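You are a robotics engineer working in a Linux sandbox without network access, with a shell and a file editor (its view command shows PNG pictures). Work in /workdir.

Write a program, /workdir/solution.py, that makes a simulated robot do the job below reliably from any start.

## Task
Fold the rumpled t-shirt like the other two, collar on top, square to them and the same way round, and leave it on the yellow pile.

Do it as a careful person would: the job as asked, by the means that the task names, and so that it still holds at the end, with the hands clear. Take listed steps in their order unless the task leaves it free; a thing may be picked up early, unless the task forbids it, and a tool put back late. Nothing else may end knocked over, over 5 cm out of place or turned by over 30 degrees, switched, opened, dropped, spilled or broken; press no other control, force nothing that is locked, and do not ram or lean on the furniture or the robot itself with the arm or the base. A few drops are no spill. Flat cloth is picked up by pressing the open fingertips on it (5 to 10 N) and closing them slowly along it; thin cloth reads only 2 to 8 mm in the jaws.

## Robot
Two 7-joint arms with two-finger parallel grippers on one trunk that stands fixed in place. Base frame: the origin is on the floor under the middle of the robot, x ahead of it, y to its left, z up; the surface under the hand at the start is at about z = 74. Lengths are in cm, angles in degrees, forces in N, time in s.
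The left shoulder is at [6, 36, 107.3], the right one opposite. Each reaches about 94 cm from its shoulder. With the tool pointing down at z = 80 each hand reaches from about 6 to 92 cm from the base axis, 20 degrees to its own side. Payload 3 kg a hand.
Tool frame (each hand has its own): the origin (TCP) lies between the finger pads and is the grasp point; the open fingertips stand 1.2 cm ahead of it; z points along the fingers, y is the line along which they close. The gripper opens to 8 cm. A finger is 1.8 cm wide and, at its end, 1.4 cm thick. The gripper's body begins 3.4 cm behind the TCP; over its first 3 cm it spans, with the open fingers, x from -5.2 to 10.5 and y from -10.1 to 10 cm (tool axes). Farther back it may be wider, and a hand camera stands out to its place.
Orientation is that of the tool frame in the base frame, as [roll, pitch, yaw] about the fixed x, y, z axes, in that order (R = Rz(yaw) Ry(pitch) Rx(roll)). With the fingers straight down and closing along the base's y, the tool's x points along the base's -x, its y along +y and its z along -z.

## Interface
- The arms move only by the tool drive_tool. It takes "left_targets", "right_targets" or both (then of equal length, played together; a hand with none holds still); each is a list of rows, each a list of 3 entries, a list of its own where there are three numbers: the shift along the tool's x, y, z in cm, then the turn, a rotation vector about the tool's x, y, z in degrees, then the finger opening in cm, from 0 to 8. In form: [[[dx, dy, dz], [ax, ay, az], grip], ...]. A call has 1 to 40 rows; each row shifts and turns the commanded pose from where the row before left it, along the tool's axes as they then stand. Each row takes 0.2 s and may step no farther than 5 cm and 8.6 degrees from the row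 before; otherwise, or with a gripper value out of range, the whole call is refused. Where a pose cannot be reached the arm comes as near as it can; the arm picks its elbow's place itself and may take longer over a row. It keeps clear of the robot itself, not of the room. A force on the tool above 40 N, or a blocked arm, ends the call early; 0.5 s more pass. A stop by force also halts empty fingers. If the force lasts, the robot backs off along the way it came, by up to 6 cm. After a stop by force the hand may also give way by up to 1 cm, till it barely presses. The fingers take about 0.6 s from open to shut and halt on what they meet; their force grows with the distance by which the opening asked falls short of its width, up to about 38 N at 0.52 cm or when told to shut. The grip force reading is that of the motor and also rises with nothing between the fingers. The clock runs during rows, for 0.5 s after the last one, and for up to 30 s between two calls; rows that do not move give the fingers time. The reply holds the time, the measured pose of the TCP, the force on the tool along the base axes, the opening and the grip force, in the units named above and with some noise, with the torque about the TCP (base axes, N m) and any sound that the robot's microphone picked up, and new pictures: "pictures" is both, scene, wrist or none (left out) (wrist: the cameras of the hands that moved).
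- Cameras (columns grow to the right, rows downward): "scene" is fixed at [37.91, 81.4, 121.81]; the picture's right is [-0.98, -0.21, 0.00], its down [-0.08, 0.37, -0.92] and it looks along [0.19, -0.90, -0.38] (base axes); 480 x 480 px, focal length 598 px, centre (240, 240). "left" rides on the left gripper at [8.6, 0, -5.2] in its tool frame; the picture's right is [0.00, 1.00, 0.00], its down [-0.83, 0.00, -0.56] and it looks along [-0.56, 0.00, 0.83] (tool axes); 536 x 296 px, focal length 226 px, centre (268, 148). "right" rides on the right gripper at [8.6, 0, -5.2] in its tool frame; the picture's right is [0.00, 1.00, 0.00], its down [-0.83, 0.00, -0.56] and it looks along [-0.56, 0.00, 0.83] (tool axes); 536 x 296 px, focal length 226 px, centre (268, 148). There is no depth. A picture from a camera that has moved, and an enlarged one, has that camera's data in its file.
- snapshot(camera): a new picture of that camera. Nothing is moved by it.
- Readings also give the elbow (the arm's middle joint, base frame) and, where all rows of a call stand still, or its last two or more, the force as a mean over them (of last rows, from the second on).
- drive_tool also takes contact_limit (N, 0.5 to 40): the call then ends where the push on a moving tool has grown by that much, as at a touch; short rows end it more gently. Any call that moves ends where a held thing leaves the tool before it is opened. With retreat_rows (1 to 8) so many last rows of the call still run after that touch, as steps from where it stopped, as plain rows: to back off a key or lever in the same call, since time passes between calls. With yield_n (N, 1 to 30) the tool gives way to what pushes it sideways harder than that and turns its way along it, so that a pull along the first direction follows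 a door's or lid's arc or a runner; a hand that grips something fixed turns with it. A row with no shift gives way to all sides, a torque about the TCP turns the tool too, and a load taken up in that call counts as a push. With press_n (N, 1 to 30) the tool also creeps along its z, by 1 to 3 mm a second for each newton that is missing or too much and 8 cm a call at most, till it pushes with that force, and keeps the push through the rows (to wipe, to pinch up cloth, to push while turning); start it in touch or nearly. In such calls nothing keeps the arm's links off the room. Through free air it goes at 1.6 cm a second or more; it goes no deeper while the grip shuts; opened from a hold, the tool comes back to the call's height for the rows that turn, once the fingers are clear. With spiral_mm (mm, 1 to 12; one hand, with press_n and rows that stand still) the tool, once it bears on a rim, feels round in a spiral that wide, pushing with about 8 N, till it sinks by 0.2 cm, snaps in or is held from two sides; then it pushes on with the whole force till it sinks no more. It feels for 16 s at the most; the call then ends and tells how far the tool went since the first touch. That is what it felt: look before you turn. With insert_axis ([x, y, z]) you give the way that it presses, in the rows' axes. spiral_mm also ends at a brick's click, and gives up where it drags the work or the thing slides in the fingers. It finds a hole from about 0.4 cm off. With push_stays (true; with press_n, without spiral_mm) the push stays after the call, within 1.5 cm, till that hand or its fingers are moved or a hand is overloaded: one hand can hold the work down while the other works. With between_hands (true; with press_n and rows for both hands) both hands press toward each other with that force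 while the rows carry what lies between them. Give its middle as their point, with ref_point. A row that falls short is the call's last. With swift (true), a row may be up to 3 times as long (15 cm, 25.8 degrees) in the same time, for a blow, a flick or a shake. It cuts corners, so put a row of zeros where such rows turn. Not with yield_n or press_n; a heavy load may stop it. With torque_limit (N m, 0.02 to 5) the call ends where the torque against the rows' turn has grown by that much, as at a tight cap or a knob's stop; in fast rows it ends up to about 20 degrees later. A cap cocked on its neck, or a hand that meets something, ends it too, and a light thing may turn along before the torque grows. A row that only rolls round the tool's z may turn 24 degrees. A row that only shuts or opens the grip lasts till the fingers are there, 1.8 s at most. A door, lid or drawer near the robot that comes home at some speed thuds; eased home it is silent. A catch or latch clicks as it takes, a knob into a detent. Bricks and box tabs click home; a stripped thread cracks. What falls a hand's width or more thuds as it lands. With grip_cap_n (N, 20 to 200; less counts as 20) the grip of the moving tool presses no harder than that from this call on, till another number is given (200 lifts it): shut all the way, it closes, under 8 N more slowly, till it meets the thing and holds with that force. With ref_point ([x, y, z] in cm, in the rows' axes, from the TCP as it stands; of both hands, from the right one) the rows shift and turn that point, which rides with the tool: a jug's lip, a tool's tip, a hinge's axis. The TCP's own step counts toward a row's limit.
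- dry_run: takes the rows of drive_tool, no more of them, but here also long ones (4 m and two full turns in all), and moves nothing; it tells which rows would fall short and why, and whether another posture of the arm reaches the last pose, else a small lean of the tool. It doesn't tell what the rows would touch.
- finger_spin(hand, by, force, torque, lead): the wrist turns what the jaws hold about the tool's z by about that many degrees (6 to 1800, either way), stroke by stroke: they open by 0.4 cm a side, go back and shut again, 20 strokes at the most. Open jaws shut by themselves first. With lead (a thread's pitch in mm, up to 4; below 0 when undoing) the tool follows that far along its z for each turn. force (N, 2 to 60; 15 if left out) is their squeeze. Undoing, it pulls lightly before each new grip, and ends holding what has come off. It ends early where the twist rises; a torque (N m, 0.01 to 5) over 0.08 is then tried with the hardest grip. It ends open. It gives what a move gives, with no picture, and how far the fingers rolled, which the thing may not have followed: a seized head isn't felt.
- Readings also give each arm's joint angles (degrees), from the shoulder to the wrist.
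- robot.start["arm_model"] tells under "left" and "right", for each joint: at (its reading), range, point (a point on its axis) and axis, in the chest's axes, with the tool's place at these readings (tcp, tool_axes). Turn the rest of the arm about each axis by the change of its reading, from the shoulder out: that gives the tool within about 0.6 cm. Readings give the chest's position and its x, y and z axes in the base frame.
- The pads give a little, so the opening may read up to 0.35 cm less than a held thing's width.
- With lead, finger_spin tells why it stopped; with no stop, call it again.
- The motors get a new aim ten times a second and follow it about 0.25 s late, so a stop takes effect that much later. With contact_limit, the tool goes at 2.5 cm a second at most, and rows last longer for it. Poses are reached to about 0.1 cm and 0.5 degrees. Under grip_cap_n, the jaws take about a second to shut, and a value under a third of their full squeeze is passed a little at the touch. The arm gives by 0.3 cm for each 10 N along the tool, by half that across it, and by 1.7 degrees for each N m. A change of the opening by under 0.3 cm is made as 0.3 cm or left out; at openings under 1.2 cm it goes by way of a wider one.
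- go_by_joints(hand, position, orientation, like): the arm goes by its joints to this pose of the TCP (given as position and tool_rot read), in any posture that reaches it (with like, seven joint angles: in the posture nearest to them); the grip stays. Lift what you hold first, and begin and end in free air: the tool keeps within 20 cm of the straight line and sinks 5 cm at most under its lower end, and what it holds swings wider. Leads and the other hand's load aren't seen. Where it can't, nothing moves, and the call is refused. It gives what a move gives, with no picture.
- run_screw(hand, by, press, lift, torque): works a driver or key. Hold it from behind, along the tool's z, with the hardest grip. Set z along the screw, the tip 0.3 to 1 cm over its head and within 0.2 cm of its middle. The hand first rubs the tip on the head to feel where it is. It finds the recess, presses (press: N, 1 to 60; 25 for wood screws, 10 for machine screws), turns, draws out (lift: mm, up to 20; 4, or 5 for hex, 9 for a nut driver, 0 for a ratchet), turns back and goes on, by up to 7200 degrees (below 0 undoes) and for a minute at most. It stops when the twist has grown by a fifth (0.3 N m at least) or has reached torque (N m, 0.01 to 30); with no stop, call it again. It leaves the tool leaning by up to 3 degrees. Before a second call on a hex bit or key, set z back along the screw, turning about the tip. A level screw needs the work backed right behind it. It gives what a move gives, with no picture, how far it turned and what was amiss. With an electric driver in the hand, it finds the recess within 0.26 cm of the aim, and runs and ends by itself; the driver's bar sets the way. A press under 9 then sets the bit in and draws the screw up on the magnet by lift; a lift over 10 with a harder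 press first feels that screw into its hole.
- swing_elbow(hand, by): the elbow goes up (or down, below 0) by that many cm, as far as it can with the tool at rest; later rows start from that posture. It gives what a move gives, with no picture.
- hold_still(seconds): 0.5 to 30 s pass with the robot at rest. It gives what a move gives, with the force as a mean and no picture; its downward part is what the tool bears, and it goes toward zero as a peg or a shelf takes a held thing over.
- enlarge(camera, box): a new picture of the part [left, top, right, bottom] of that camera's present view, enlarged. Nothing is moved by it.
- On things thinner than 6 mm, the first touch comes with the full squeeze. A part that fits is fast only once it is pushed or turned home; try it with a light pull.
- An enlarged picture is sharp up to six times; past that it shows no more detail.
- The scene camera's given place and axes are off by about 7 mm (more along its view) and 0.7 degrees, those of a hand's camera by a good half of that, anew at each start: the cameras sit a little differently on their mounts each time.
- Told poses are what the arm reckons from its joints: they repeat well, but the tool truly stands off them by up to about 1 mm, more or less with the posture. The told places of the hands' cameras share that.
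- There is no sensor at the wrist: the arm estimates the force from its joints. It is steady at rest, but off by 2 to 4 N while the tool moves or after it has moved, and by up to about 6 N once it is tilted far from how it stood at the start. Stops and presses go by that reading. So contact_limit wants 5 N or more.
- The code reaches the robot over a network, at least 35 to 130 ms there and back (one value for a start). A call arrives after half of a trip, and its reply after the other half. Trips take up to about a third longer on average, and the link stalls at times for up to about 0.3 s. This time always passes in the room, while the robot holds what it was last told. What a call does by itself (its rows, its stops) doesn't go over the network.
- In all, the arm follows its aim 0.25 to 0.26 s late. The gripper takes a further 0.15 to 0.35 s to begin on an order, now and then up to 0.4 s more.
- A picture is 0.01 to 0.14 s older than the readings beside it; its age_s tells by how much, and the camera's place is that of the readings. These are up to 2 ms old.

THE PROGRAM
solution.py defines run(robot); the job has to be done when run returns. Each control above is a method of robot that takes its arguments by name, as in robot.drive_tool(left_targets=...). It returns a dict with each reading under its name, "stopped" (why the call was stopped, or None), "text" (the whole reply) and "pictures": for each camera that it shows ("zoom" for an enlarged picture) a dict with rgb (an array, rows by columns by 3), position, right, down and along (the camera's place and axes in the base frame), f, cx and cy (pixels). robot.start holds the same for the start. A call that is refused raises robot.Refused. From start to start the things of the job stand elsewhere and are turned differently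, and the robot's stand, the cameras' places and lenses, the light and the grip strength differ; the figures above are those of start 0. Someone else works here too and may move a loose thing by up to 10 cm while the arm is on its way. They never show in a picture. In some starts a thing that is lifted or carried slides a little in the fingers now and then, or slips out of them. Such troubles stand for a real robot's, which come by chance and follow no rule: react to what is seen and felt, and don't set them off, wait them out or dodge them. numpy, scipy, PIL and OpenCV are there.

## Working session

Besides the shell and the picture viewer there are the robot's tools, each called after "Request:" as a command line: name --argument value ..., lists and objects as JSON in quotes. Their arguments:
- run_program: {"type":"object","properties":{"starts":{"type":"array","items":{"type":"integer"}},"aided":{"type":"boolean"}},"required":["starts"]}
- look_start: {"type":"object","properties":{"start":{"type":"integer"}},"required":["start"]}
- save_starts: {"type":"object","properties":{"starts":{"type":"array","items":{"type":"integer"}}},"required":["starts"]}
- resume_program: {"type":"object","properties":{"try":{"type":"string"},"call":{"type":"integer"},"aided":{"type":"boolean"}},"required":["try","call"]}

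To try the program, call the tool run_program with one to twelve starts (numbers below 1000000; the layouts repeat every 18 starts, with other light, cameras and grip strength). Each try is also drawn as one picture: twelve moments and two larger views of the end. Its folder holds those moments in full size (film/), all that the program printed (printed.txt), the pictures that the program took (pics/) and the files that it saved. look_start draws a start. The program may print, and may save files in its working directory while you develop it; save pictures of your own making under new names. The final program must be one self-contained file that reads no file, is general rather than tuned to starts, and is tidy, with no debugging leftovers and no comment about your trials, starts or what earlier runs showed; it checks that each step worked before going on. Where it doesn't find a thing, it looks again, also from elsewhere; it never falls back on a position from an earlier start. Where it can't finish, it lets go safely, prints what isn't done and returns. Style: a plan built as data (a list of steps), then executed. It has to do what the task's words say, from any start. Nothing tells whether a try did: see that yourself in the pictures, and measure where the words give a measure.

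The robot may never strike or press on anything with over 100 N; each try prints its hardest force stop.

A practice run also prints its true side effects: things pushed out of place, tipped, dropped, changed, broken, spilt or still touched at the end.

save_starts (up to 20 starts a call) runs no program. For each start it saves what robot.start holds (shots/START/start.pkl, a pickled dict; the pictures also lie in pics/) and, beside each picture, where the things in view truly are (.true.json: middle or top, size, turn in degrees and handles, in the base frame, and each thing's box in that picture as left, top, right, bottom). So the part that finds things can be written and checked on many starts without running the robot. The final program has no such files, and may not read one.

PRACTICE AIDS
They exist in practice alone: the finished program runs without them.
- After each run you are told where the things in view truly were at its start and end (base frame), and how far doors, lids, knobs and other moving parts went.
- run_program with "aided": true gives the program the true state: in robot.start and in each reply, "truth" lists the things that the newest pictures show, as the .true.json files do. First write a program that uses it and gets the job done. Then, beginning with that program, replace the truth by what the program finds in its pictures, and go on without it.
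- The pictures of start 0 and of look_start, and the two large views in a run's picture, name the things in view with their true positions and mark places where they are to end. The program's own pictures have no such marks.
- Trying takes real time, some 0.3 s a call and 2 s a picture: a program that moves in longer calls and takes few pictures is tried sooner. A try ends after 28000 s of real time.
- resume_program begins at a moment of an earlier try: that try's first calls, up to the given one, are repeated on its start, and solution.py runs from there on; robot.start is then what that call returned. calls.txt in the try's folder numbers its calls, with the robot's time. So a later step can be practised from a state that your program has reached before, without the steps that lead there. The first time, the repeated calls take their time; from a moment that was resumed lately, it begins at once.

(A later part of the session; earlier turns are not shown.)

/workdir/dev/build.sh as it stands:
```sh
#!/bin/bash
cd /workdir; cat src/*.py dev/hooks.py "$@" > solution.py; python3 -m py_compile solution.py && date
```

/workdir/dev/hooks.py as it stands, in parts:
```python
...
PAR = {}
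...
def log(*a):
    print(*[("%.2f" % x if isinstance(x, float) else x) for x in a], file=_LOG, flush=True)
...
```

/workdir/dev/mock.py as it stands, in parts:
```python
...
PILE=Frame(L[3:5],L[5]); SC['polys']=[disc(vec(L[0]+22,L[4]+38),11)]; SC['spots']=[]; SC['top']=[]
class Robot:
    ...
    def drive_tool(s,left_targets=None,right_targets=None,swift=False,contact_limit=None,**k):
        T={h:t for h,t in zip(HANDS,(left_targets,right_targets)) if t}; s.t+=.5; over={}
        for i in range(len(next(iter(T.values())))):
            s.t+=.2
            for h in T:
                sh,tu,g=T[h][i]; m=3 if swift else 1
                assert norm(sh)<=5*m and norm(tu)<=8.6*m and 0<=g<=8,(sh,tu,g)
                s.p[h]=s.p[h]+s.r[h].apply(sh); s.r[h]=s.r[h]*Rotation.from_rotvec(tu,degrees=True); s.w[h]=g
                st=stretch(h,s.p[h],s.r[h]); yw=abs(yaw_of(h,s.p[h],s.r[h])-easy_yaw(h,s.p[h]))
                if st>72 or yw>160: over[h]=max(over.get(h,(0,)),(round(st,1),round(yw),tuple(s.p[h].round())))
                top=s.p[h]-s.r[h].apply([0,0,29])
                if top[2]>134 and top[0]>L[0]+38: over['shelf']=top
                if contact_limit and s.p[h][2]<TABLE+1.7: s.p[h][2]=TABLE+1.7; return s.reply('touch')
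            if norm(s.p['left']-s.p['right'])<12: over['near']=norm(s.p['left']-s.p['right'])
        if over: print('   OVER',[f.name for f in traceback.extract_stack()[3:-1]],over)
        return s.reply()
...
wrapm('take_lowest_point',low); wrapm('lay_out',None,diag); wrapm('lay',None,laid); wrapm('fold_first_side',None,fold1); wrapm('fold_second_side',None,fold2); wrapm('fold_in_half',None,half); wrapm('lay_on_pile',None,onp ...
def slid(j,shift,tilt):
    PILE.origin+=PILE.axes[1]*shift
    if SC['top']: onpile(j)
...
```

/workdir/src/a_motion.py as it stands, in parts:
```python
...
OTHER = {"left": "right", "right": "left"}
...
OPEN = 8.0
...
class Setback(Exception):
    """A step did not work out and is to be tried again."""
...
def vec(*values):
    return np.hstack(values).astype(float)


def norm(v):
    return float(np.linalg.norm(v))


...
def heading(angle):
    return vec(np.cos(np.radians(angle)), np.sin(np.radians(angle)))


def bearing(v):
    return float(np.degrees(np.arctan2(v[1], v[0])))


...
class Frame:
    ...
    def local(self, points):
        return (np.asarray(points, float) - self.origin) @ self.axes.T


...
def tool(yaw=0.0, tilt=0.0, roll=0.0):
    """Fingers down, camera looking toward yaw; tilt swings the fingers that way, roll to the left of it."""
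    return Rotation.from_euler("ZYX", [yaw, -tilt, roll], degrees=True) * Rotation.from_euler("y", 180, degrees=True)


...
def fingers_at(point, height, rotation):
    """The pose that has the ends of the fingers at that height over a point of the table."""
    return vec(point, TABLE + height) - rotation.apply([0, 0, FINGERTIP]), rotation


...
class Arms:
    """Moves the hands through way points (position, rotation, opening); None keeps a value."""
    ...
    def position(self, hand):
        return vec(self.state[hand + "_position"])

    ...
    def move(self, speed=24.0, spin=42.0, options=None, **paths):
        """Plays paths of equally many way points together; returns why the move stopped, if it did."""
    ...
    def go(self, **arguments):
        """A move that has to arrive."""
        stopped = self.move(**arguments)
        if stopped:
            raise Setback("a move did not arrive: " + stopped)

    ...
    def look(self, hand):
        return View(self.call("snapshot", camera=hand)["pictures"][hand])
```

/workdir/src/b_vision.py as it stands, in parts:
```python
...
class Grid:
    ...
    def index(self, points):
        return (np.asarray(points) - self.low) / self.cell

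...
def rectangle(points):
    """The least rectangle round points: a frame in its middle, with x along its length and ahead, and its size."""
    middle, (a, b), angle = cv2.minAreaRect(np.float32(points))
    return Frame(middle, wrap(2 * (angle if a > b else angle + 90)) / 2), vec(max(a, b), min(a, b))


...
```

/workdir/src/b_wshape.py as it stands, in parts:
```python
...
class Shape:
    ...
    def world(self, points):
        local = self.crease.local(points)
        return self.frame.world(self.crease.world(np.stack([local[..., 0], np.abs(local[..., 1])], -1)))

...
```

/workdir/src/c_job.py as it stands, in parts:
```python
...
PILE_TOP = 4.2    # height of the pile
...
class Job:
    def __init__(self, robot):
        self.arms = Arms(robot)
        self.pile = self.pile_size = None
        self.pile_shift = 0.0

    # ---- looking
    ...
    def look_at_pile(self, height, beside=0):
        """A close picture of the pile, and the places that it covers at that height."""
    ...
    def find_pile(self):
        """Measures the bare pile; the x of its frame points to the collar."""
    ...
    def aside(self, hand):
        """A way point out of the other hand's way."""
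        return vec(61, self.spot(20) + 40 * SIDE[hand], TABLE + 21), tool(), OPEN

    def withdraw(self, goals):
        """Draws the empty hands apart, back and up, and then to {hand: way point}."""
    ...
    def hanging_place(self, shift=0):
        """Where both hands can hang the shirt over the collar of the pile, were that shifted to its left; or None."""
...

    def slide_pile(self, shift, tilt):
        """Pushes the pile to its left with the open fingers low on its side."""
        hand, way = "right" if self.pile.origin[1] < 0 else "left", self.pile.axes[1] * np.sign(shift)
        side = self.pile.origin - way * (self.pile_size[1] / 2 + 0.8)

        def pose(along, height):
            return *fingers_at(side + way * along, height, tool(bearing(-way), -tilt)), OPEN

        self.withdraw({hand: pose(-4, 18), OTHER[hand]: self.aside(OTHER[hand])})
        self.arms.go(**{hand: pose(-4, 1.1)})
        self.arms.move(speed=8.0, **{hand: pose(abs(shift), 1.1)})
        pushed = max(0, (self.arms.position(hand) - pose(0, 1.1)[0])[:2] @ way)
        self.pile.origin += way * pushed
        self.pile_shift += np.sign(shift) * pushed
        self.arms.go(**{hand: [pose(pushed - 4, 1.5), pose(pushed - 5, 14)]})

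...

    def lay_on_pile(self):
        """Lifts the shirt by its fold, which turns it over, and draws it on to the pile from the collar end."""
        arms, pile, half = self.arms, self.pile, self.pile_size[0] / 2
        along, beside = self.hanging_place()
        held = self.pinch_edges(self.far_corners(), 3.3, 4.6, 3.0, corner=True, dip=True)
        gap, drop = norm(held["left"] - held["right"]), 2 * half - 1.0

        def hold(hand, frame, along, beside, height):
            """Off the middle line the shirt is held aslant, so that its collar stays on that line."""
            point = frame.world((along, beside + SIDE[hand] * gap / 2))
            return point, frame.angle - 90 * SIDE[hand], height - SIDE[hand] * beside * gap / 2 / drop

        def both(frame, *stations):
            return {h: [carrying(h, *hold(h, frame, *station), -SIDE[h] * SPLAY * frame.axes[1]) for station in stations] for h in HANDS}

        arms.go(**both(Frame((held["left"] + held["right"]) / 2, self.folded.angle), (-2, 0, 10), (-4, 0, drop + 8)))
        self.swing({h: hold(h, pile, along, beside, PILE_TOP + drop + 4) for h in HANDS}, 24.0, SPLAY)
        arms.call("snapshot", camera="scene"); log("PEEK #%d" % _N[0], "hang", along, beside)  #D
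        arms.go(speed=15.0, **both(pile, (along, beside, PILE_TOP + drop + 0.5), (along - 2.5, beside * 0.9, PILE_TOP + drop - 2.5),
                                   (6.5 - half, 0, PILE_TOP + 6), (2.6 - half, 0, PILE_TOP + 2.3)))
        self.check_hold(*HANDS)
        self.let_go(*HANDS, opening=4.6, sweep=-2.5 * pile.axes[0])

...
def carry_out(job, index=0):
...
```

```bash
cd /workdir && cut -c1-250 runs/029_start3/log.txt | grep -v TRUE; for s in 7 10 11 12 13 15 17; do grep -v "TRUE\|PILE" runs/029_start$s/log.txt | cut -c1-200; done; tail -8 runs/029_start3/calls.txt | cut -c1-250
```

```text
PILE #5
collar 1.0 [4.3 0. ]
pile [ 56.9 -66.2] 26.57 [22.  18.4] [4.3 0. ]
survey 36.00 -95.00 9.80 [ 56.9 -66.2] 26.57 [22.  18.4] [66.7 -6.1] bench [ 76.  -14.8]
TRUTH [([56.9, -66.5, 77.1], -63.0), ([57.5, -66.0, 75.0], -66.0)]
place None
PILE #7
collar 1.0 [4.4 0. ]
pile [ 56.9 -66.2] 26.57 [22.  18.3] [4.4 0. ]
PILE #14
collar 1.0 [4.4 0. ]
pile [ 46.4 -45.6] 30.96 [22.1 18.1] [4.4 0. ]
TRUTH [([46.3, -45.7, 77.1], -60.0), ([47.3, -46.0, 75.0], -62.0)]
place [10.5  0. ] 22.57
   !! #18 ['stopped in row 6 (right hand): the force on the tool passed its limit at 40 N (the readings are from after the stop); the commanded pose is now the measured one']
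PILE #22
collar 1.0 [4.4 0. ]
pile [ 47.3 -47.1] 30.96 [22.1 18.1] [4.4 0. ]
TRUTH [([47.2, -47.2, 77.1], -60.0), ([48.1, -47.1, 75.0], -62.0)]
collar 1.0 [4.4 0. ]
pile [ 61.2 -20. ] 24.15 [21.6 18.1] [4.4 0. ]
survey 35.20 -71.40 59.00 [ 61.2 -20. ] 24.15 [21.6 18.1] [73.7 44.9] bench [77.2 12.6]
TRUTH [([61.3, -20.0, 77.1], -66.0), ([62.1, -19.3, 75.0], -69.0)]
place [10.3  0. ]
collar 1.0 [4.6 0.2]
pile [ 57.2 -43.3] 3.52 [22.2 18.5] [4.6 0.2]
survey 30.00 -93.00 35.00 [ 57.2 -43.3] 3.52 [22.2 18.5] [66.9 16.3] bench [74.   0.2]
TRUTH [([57.6, -43.6, 77.1], -86.0), ([58.9, -43.0, 75.0], -89.0)]
place [10.1  2. ]
collar 1.0 [4.6 0. ]
pile [ 66.4 -28.8] 21.48 [22.1 18.5] [4.6 0. ]
survey 44.40 -81.40 49.40 [ 66.4 -28.8] 21.48 [22.1 18.5] [80.1 33. ] bench [83.4  4. ]
TRUTH [([66.8, -29.0, 77.1], -68.0), ([67.6, -28.1, 75.0], -71.0)]
place [10.6  0. ]
collar 1.0 [4.4 0. ]
pile [ 51.1 -31.4] 7.13 [21.7 18. ] [4.4 0. ]
survey 35.60 -81.00 49.40 [ 51.1 -31.4] 7.13 [21.7 18. ] [71.  33.2] bench [79.6  7.2]
TRUTH [([51.1, -31.8, 77.1], -83.0), ([52.3, -30.8, 75.0], -86.0)]
place [10.4  0. ]
collar 1.0 [4.4 0.2]
pile [ 55.4 -35.1] 4.09 [21.7 18. ] [4.4 0.2]
survey 40.40 -85.80 43.80 [ 55.4 -35.1] 4.09 [21.7 18. ] [73.4 32. ] bench [83.4  2.6]
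TRUTH [([55.4, -35.6, 77.1], -86.0), ([56.7, -34.9, 75.0], -88.0)]
place [10.4  0. ]
collar 1.0 [4.6 0.2]
pile [ 65.2 -33.3] -7.77 [22.2 18.4] [4.6 0.2]
survey 45.60 -91.80 39.40 [ 65.2 -33.3] -7.77 [22.2 18.4] [81.1 20.8] bench [83.6  4.4]
TRUTH [([65.5, -33.6, 77.1], -98.0), ([66.5, -34.0, 75.0], -100.0)]
place [8.6 2. ]
collar 0.9964671 [4.4 0.2]
pile [ 66.2 -30.7] 3.07 [22.3 18.4] [4.4 0.2]
survey 45.20 -91.40 39.80 [ 66.2 -30.7] 3.07 [22.3 18.4] [76.6 22.7] bench [83.2  4.1]
TRUTH [([67.1, -31.2, 77.1], -86.0), ([68.4, -30.6, 75.0], -89.0)]
place [10.6  0. ]
15 25.6 s drive_tool
16 27.9 s go_by_joints
17 29.4 s drive_tool
18 31.0 s drive_tool
19 33.2 s drive_tool
20 36.8 s drive_tool
21 37.7 s go_by_joints
22 37.8 s snapshot
```

View /workdir/runs/029_start3/film.png

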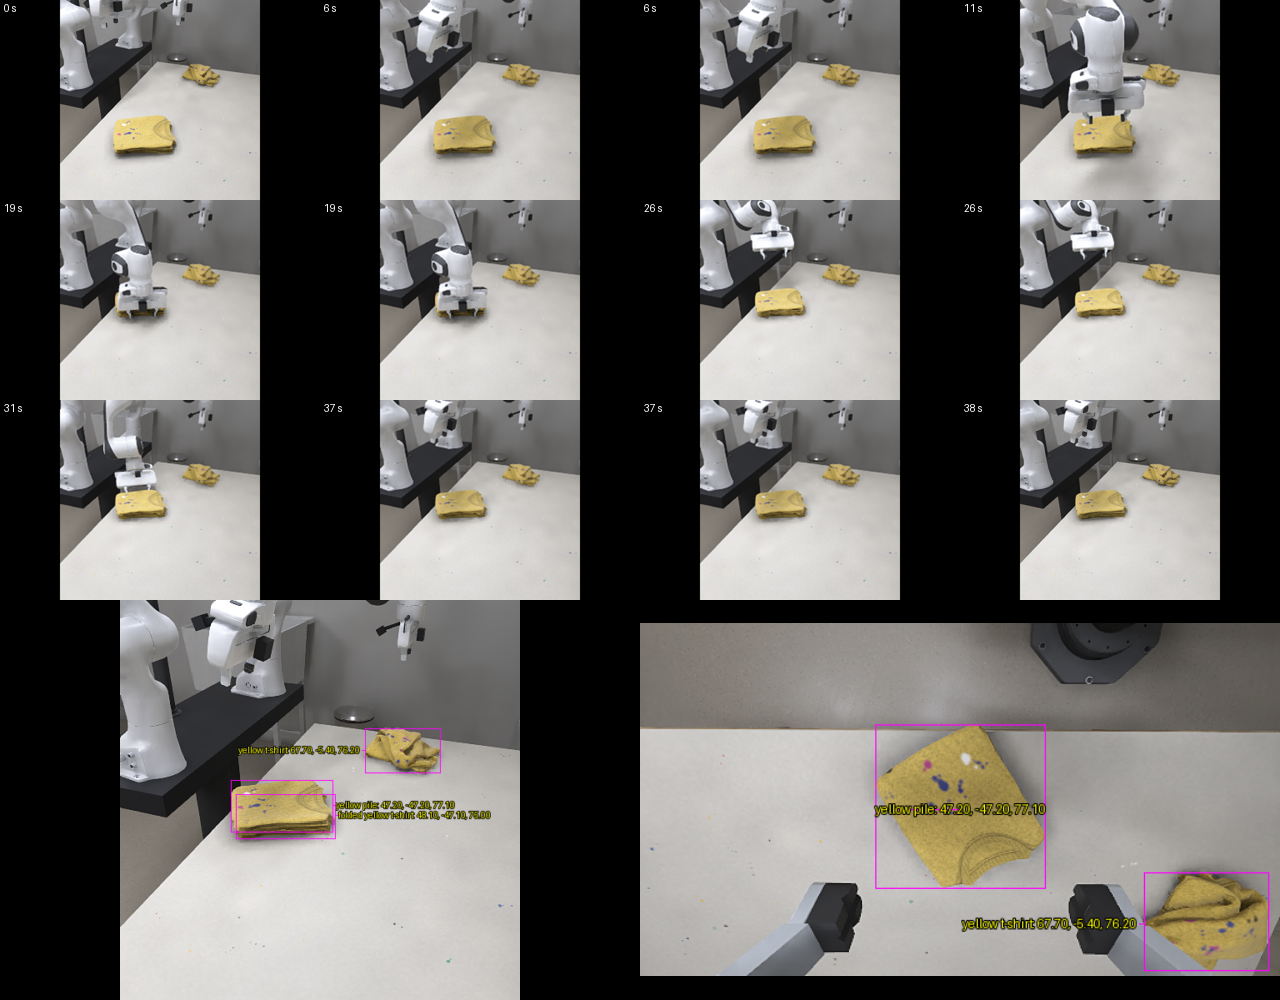

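```bash
cd /workdir && cat > dev/e16.py <<'E'
def run(robot):
    PAR.update(until=999)
    try:
        arms = Arms(robot); way = -heading(30.96 + 90); side = vec(46.4, -45.6) - way * (9.05 + .8)
        def pose(along, height, tilt=43): return *fingers_at(side + way * along, height, tool(bearing(-way), -tilt)), OPEN
        def st(t):
            L = arms.state; log(t, L["right_position"], L["right_tool_rot"], L["right_force"], L["right_moment"], L["right_joint angles"], [(t["centre"], t["yaw"], t["tilt"]) for t in L["truth"] if "centre" in t and "yaw" in t])
        st("start")
        for a in (-2, 0, 1, 2, 3, 4, 6, 9):
            r = arms.move(speed=4.0, right=pose(a, 1.1)); arms.look("right"); st(a)
            if r: log(r); break
    except Exception:
        log(traceback.format_exc())
E
dev/build.sh dev/e16.py
```

```text
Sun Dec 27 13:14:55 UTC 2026
```

Request:
resume_program --try "029_start3" --call 17 --aided true

```text
start 3: the program ran to its end; ended at 37 s after 12 calls; force stops 1, the hardest at 40 N; side effects: smocks was pushed out of place; picture: runs/030_start3/film.png
truly, at the start (base frame, cm): yellow pile top [57.1, -65.8, 78.0], turned -65.0 degrees; yellow t-shirt middle [67.7, -5.4, 76.2], its own corners (two of the hem, then the upper outer ends) [[72.1, -2.0, 74.3], [67.4, -6.1, 74.2], [63.2, -0.1, 74.1], [74.5, -15.7, 74.1]], the middle of its top edge [64.0, -9.8, 74.2], 22% lying open
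truly, at the end (base frame, cm): yellow pile top [47.9, -47.5, 78.0], turned -62.0 degrees; yellow t-shirt middle [67.7, -5.4, 76.2], its own corners (two of the hem, then the upper outer ends) [[72.1, -2.0, 74.3], [67.4, -6.1, 74.2], [63.2, -0.1, 74.1], [74.5, -15.7, 74.1]], the middle of its top edge [64.0, -9.8, 74.2], 22% lying open; folded yellow t-shirt middle [48.6, -48.1, 75.0], turned -61.0 degrees; yellow pile middle [47.7, -48.1, 77.1], turned -60.0 degrees
```

```bash
cd /workdir && cut -c1-300 runs/030_start3/log.txt | grep -v TRUE; ls runs/030_start3/pics | head -20
```

```text
start [38.77, -33.11, 75.97] [179.4, -43.4, -58.4] [-1.9, -1.7, 3.5] [0.36, -0.02, 0.16] [17.4, 18.6, 0.6, 156.6, -97.7, 42.7, -7.5] [([46.3, -45.7, 77.1], -60.0, 0), ([47.3, -46.0, 75.0], -62.0, 0)]
-2 [39.94, -34.75, 76.1] [-179.8, -42.9, -59.3] [0.7, -0.2, 1.5] [0.18, 0.14, -0.07] [15.4, 18.6, -1.3, 155.8, -100.9, 41.1, -7.7] [([46.3, -45.7, 77.1], -60.0, 0), ([47.3, -46.0, 75.0], -62.0, 0)]
0 [40.88, -36.49, 75.93] [-179.8, -42.9, -59.3] [0.5, -0.8, 2.6] [0.29, 0.2, 0.0] [13.7, 19.4, -3.0, 154.8, -104.2, 40.2, -7.7] [([46.3, -45.7, 77.1], -60.0, 0), ([47.3, -46.0, 75.0], -62.0, 0)]
1 [41.42, -37.19, 76.03] [179.5, -42.7, -58.3] [-0.8, 1.2, 2.7] [0.15, 0.25, 0.07] [12.9, 19.4, -3.9, 154.3, -105.1, 39.5, -9.2] [([46.4, -46.0, 77.1], -60.0, 0), ([47.4, -46.1, 75.0], -62.0, 0)]
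2 [41.95, -38.21, 76.04] [-179.7, -43.6, -59.5] [-1.7, 0.6, 5.4] [0.18, 0.21, 0.04] [12.2, 19.8, -4.6, 153.7, -106.8, 39.9, -8.1] [([47.0, -47.1, 77.1], -61.0, 0), ([47.9, -47.1, 75.0], -62.0, 0)]
3 [42.4, -38.89, 76.11] [179.7, -43.0, -58.5] [-3.2, 2.4, 10.2] [0.13, 0.1, 0.16] [11.2, 19.9, -5.5, 153.1, -108.0, 38.6, -9.4] [([48.4, -47.7, 75.0], -61.0, 0), ([47.5, -47.8, 77.1], -60.0, 0)]
   !! #11 ['stopped in row 2 (right hand): the force on the tool passed its limit at 40 N (the readings are from after the stop); the commanded pose is now the measured one']
4 [42.59, -39.24, 76.13] [179.5, -43.1, -58.5] [-0.2, -0.2, 2.2] [0.3, 0.14, -0.08] [11.0, 19.9, -5.7, 152.9, -108.1, 38.6, -9.8] [([48.6, -48.1, 75.0], -61.0, 0), ([47.7, -48.1, 77.1], -60.0, 0)]
stopped in row 2 (right hand): the force on the tool passed its limit at 40 N (the readings are from after the stop); the commanded pose is now the measured one
024_right.json
024_right.png
027_right.json
027_right.png
029_right.json
029_right.png
031_right.json
031_right.png
033_right.json
033_right.png
036_right.json
036_right.png
```

```bash
cd /workdir && sed -i 's/def pose(along, height, tilt=43)/def pose(along, height, tilt=30)/; s/for a in (-2, 0, 1, 2, 3, 4, 6, 9):/for a in (-4, -1, 1, 2, 4, 7, 12, 17, 22):/; s/pose(a, 1.1)/pose(a, 0.7)/' dev/e16.py && dev/build.sh dev/e16.py
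```

```text
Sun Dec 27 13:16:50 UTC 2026
```

Request:
resume_program --try "029_start3" --call 17 --aided true

```text
start 3: the program ran to its end; ended at 44 s after 18 calls; force stops 0; side effects: none; picture: runs/031_start3/film.png
truly, at the start (base frame, cm): yellow pile top [57.1, -65.8, 78.0], turned -65.0 degrees; yellow t-shirt middle [67.7, -5.4, 76.2], its own corners (two of the hem, then the upper outer ends) [[72.1, -2.0, 74.3], [67.4, -6.1, 74.2], [63.2, -0.1, 74.1], [74.5, -15.7, 74.1]], the middle of its top edge [64.0, -9.8, 74.2], 22% lying open
truly, at the end (base frame, cm): yellow pile top [57.7, -63.5, 78.0], turned -61.0 degrees; yellow t-shirt middle [67.7, -5.4, 76.2], its own corners (two of the hem, then the upper outer ends) [[72.1, -2.0, 74.3], [67.4, -6.1, 74.2], [63.2, -0.1, 74.1], [74.5, -15.7, 74.1]], the middle of its top edge [64.0, -9.8, 74.2], 22% lying open; yellow pile middle [57.5, -64.2, 77.1], turned -60.0 degrees; folded yellow t-shirt middle [58.6, -64.5, 75.0], turned -62.0 degrees
```

```bash
cd /workdir && cut -c1-300 runs/031_start3/log.txt | grep -v TRUE | sed -E 's/\[([-0-9.]+, ){6}[-0-9.]+\]//'
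```

```text
start [38.77, -33.11, 75.97] [179.4, -43.4, -58.4] [-1.9, -1.7, 3.5] [0.36, -0.02, 0.16]  [([46.3, -45.7, 77.1], -60.0, 0), ([47.3, -46.0, 75.0], -62.0, 0)]
-4 [38.95, -33.29, 75.79] [-179.8, -29.8, -59.0] [0.3, -1.0, 0.0] [0.1, 0.13, 0.0]  [([46.3, -45.7, 77.1], -60.0, 0), ([47.3, -46.0, 75.0], -62.0, 0)]
-1 [40.53, -35.71, 75.83] [-179.8, -29.8, -59.0] [0.3, 0.1, 1.8] [0.19, 0.19, -0.05]  [([46.3, -45.7, 77.1], -60.0, 0), ([47.3, -46.0, 75.0], -62.0, 0)]
1 [41.5, -37.49, 75.69] [-179.9, -30.3, -59.5] [0.0, 0.6, 2.2] [0.1, 0.12, -0.07]  [([46.6, -46.2, 77.1], -61.0, 0), ([47.6, -46.5, 75.0], -62.0, 0)]
2 [42.13, -38.34, 75.84] [179.9, -29.8, -58.8] [1.1, 0.6, 1.6] [0.16, 0.42, -0.12]  [([47.1, -47.1, 77.1], -60.0, 0), ([48.1, -47.4, 75.0], -62.0, 0)]
4 [43.02, -40.13, 75.68] [179.7, -30.2, -58.8] [-1.2, 0.3, 1.5] [0.27, -0.04, -0.1]  [([48.1, -48.8, 77.1], -60.0, 0), ([49.2, -49.1, 75.0], -62.0, 0)]
7 [44.65, -42.63, 75.71] [-179.9, -29.9, -59.2] [0.2, 0.7, 1.3] [0.06, 0.14, -0.06]  [([49.7, -51.3, 77.1], -60.0, 0), ([50.8, -51.6, 75.0], -62.0, 0)]
12 [47.14, -46.89, 75.83] [-179.9, -29.9, -59.2] [0.1, -0.1, 1.8] [0.17, 0.14, 0.08]  [([52.3, -55.6, 77.1], -60.0, 0), ([53.3, -55.9, 75.0], -62.0, 0)]
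17 [49.81, -51.21, 75.76] [-179.9, -29.9, -59.2] [-0.3, 0.3, 1.6] [0.09, 0.07, -0.04]  [([54.9, -59.9, 77.1], -60.0, 0), ([56.0, -60.2, 75.0], -62.0, 0)]
22 [52.29, -55.5, 75.77] [179.9, -30.1, -58.8] [-0.4, -0.5, 0.1] [0.07, 0.29, -0.05]  [([57.5, -64.2, 77.1], -60.0, 0), ([58.6, -64.5, 75.0], -62.0, 0)]
```

```bash
cd /workdir && python3 - <<'E'
p='/workdir/src/c_job.py'; s=open(p).read()
def between(a,b,new):
    global s
    i=s.index(a); j=s.index(b,i) if b else len(s); s=s[:i]+new+s[j:]
def rep(a,b):
    global s
    assert s.count(a)==1,(a,s.count(a)); s=s.replace(a,b)
rep('''        self.pile = self.pile_size = None
        self.pile_shift = 0.0
''','''        self.pile = self.pile_size = self.pile_home = None
''')
between('    def slide_pile(','    def lay_on_pile','''    def slide_pile(self, goal, tilt):
        """Pushes the pile toward a point with the open fingers low on one of its sides."""
        arms, pile = self.arms, self.pile
        hand, way = "right" if pile.origin[1] < 0 else "left", pile.axes[1] * np.sign(pile.local(goal)[1])

        def pose(middle, back, height):
            return *fingers_at(middle - way * (self.pile_size[1] / 2 + 0.8 + back), height, tool(bearing(-way), -tilt)), OPEN

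        self.withdraw({hand: pose(pile.origin, 4, 18), OTHER[hand]: self.aside(OTHER[hand])})
        arms.go(**{hand: pose(pile.origin, 4, 0.7)})
        arms.move(options={"contact_limit": 15}, **{hand: [pose(pile.origin, 0, 0.7), pose(goal, 0, 0.7)]})
        pile.origin = goal + (arms.position(hand) - pose(goal, 0, 0.7)[0])[:2]
        arms.go(**{hand: [pose(pile.origin, 4, 1.2), pose(pile.origin, 5, 14)]})

    def fetch_pile(self):
        """Slides the pile toward the middle if it lies beyond the reach of one hand."""
        for _ in range(3):
            self.find_pile()
            shifts = [shift for shift in self.away * np.arange(32) if self.hanging_place(shift) is not None]
            if 0 in shifts:
                return
            if shifts:
                self.pile_home = self.pile.origin if self.pile_home is None else self.pile_home
                self.slide_pile(self.pile.world((0, shifts[0] + self.away)), 0)
        raise Setback("the hands cannot lay the shirt the way that the pile lies")

    def return_pile(self):
        """Slides a pile that was fetched back to where it lay; the hand leans so as to clear the shirt on top."""
        if self.pile_home is not None:
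            self.slide_pile(self.pile_home, 30)
            self.pile.origin = rectangle(self.look_at_pile(PILE_TOP + 1)[1])[0].origin
            if norm(self.pile.origin - self.pile_home) > 3.5:
                raise Setback("the pile is not back in its place")
            self.pile_home = None

''')
open(p,'w').write(s)
m=open('/workdir/dev/mock.py').read()
m=m.replace("def slid(j,shift,tilt):\n    PILE.origin+=PILE.axes[1]*shift","def slid(j,goal,tilt):\n    PILE.origin=vec(goal)")
m=m.replace("if contact_limit and s.p","if contact_limit==5 and s.p")
open('/workdir/dev/mock.py','w').write(m)
E
cat > dev/e17.py <<'E'
def run(robot):
    global SETBACKS
    SETBACKS = 5
    PAR.update(until=190, no_retry=True)
    try:
        carry_out(Job(robot))
    except Exception:
        log(traceback.format_exc())
E
python3 dev/mock.py 3 | tail -12 | cut -c1-200; Q=1 python3 dev/mock.py 15; dev/build.sh dev/e17.py
```

```text
PEEK #0 left
PEEK #0 right
edge shift [array([0.7, 0.6]), array([ 0.7, -0.6])]
PEEK #0 hang 10.56 0.00
STEP check how it lies #0 185.60
PILE #0
PILE #0
SHOW #0 end left, near, right, near [ 0.5 -0.  -0.1  0.6] [array([4.1, 0. ]), array([4.1, 0. ])] [4.1 0. ]
PEEK #0 end
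STEP have the pile in its place #0 189.20
PILE #0
sim time 198
sim time 198
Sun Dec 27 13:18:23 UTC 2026
```

```bash
cd /workdir && ls && wc -l src/*.py dev/e17.py dev/hooks.py solution.py && cat dev/e17.py && cat dev/build.sh
```

```text
__pycache__
dev
old
pics
runs
shots
solution.py
src
start0
view
   241 src/a_motion.py
   189 src/b_vision.py
   166 src/b_wshape.py
    83 src/b_xholds.py
   630 src/c_job.py
     8 dev/e17.py
    34 dev/hooks.py
  1351 solution.py
  2702 total
def run(robot):
    global SETBACKS
    SETBACKS = 5
    PAR.update(until=190, no_retry=True)
    try:
        carry_out(Job(robot))
    except Exception:
        log(traceback.format_exc())
#!/bin/bash
cd /workdir; cat src/*.py dev/hooks.py "$@" > solution.py; python3 -m py_compile solution.py && date
```

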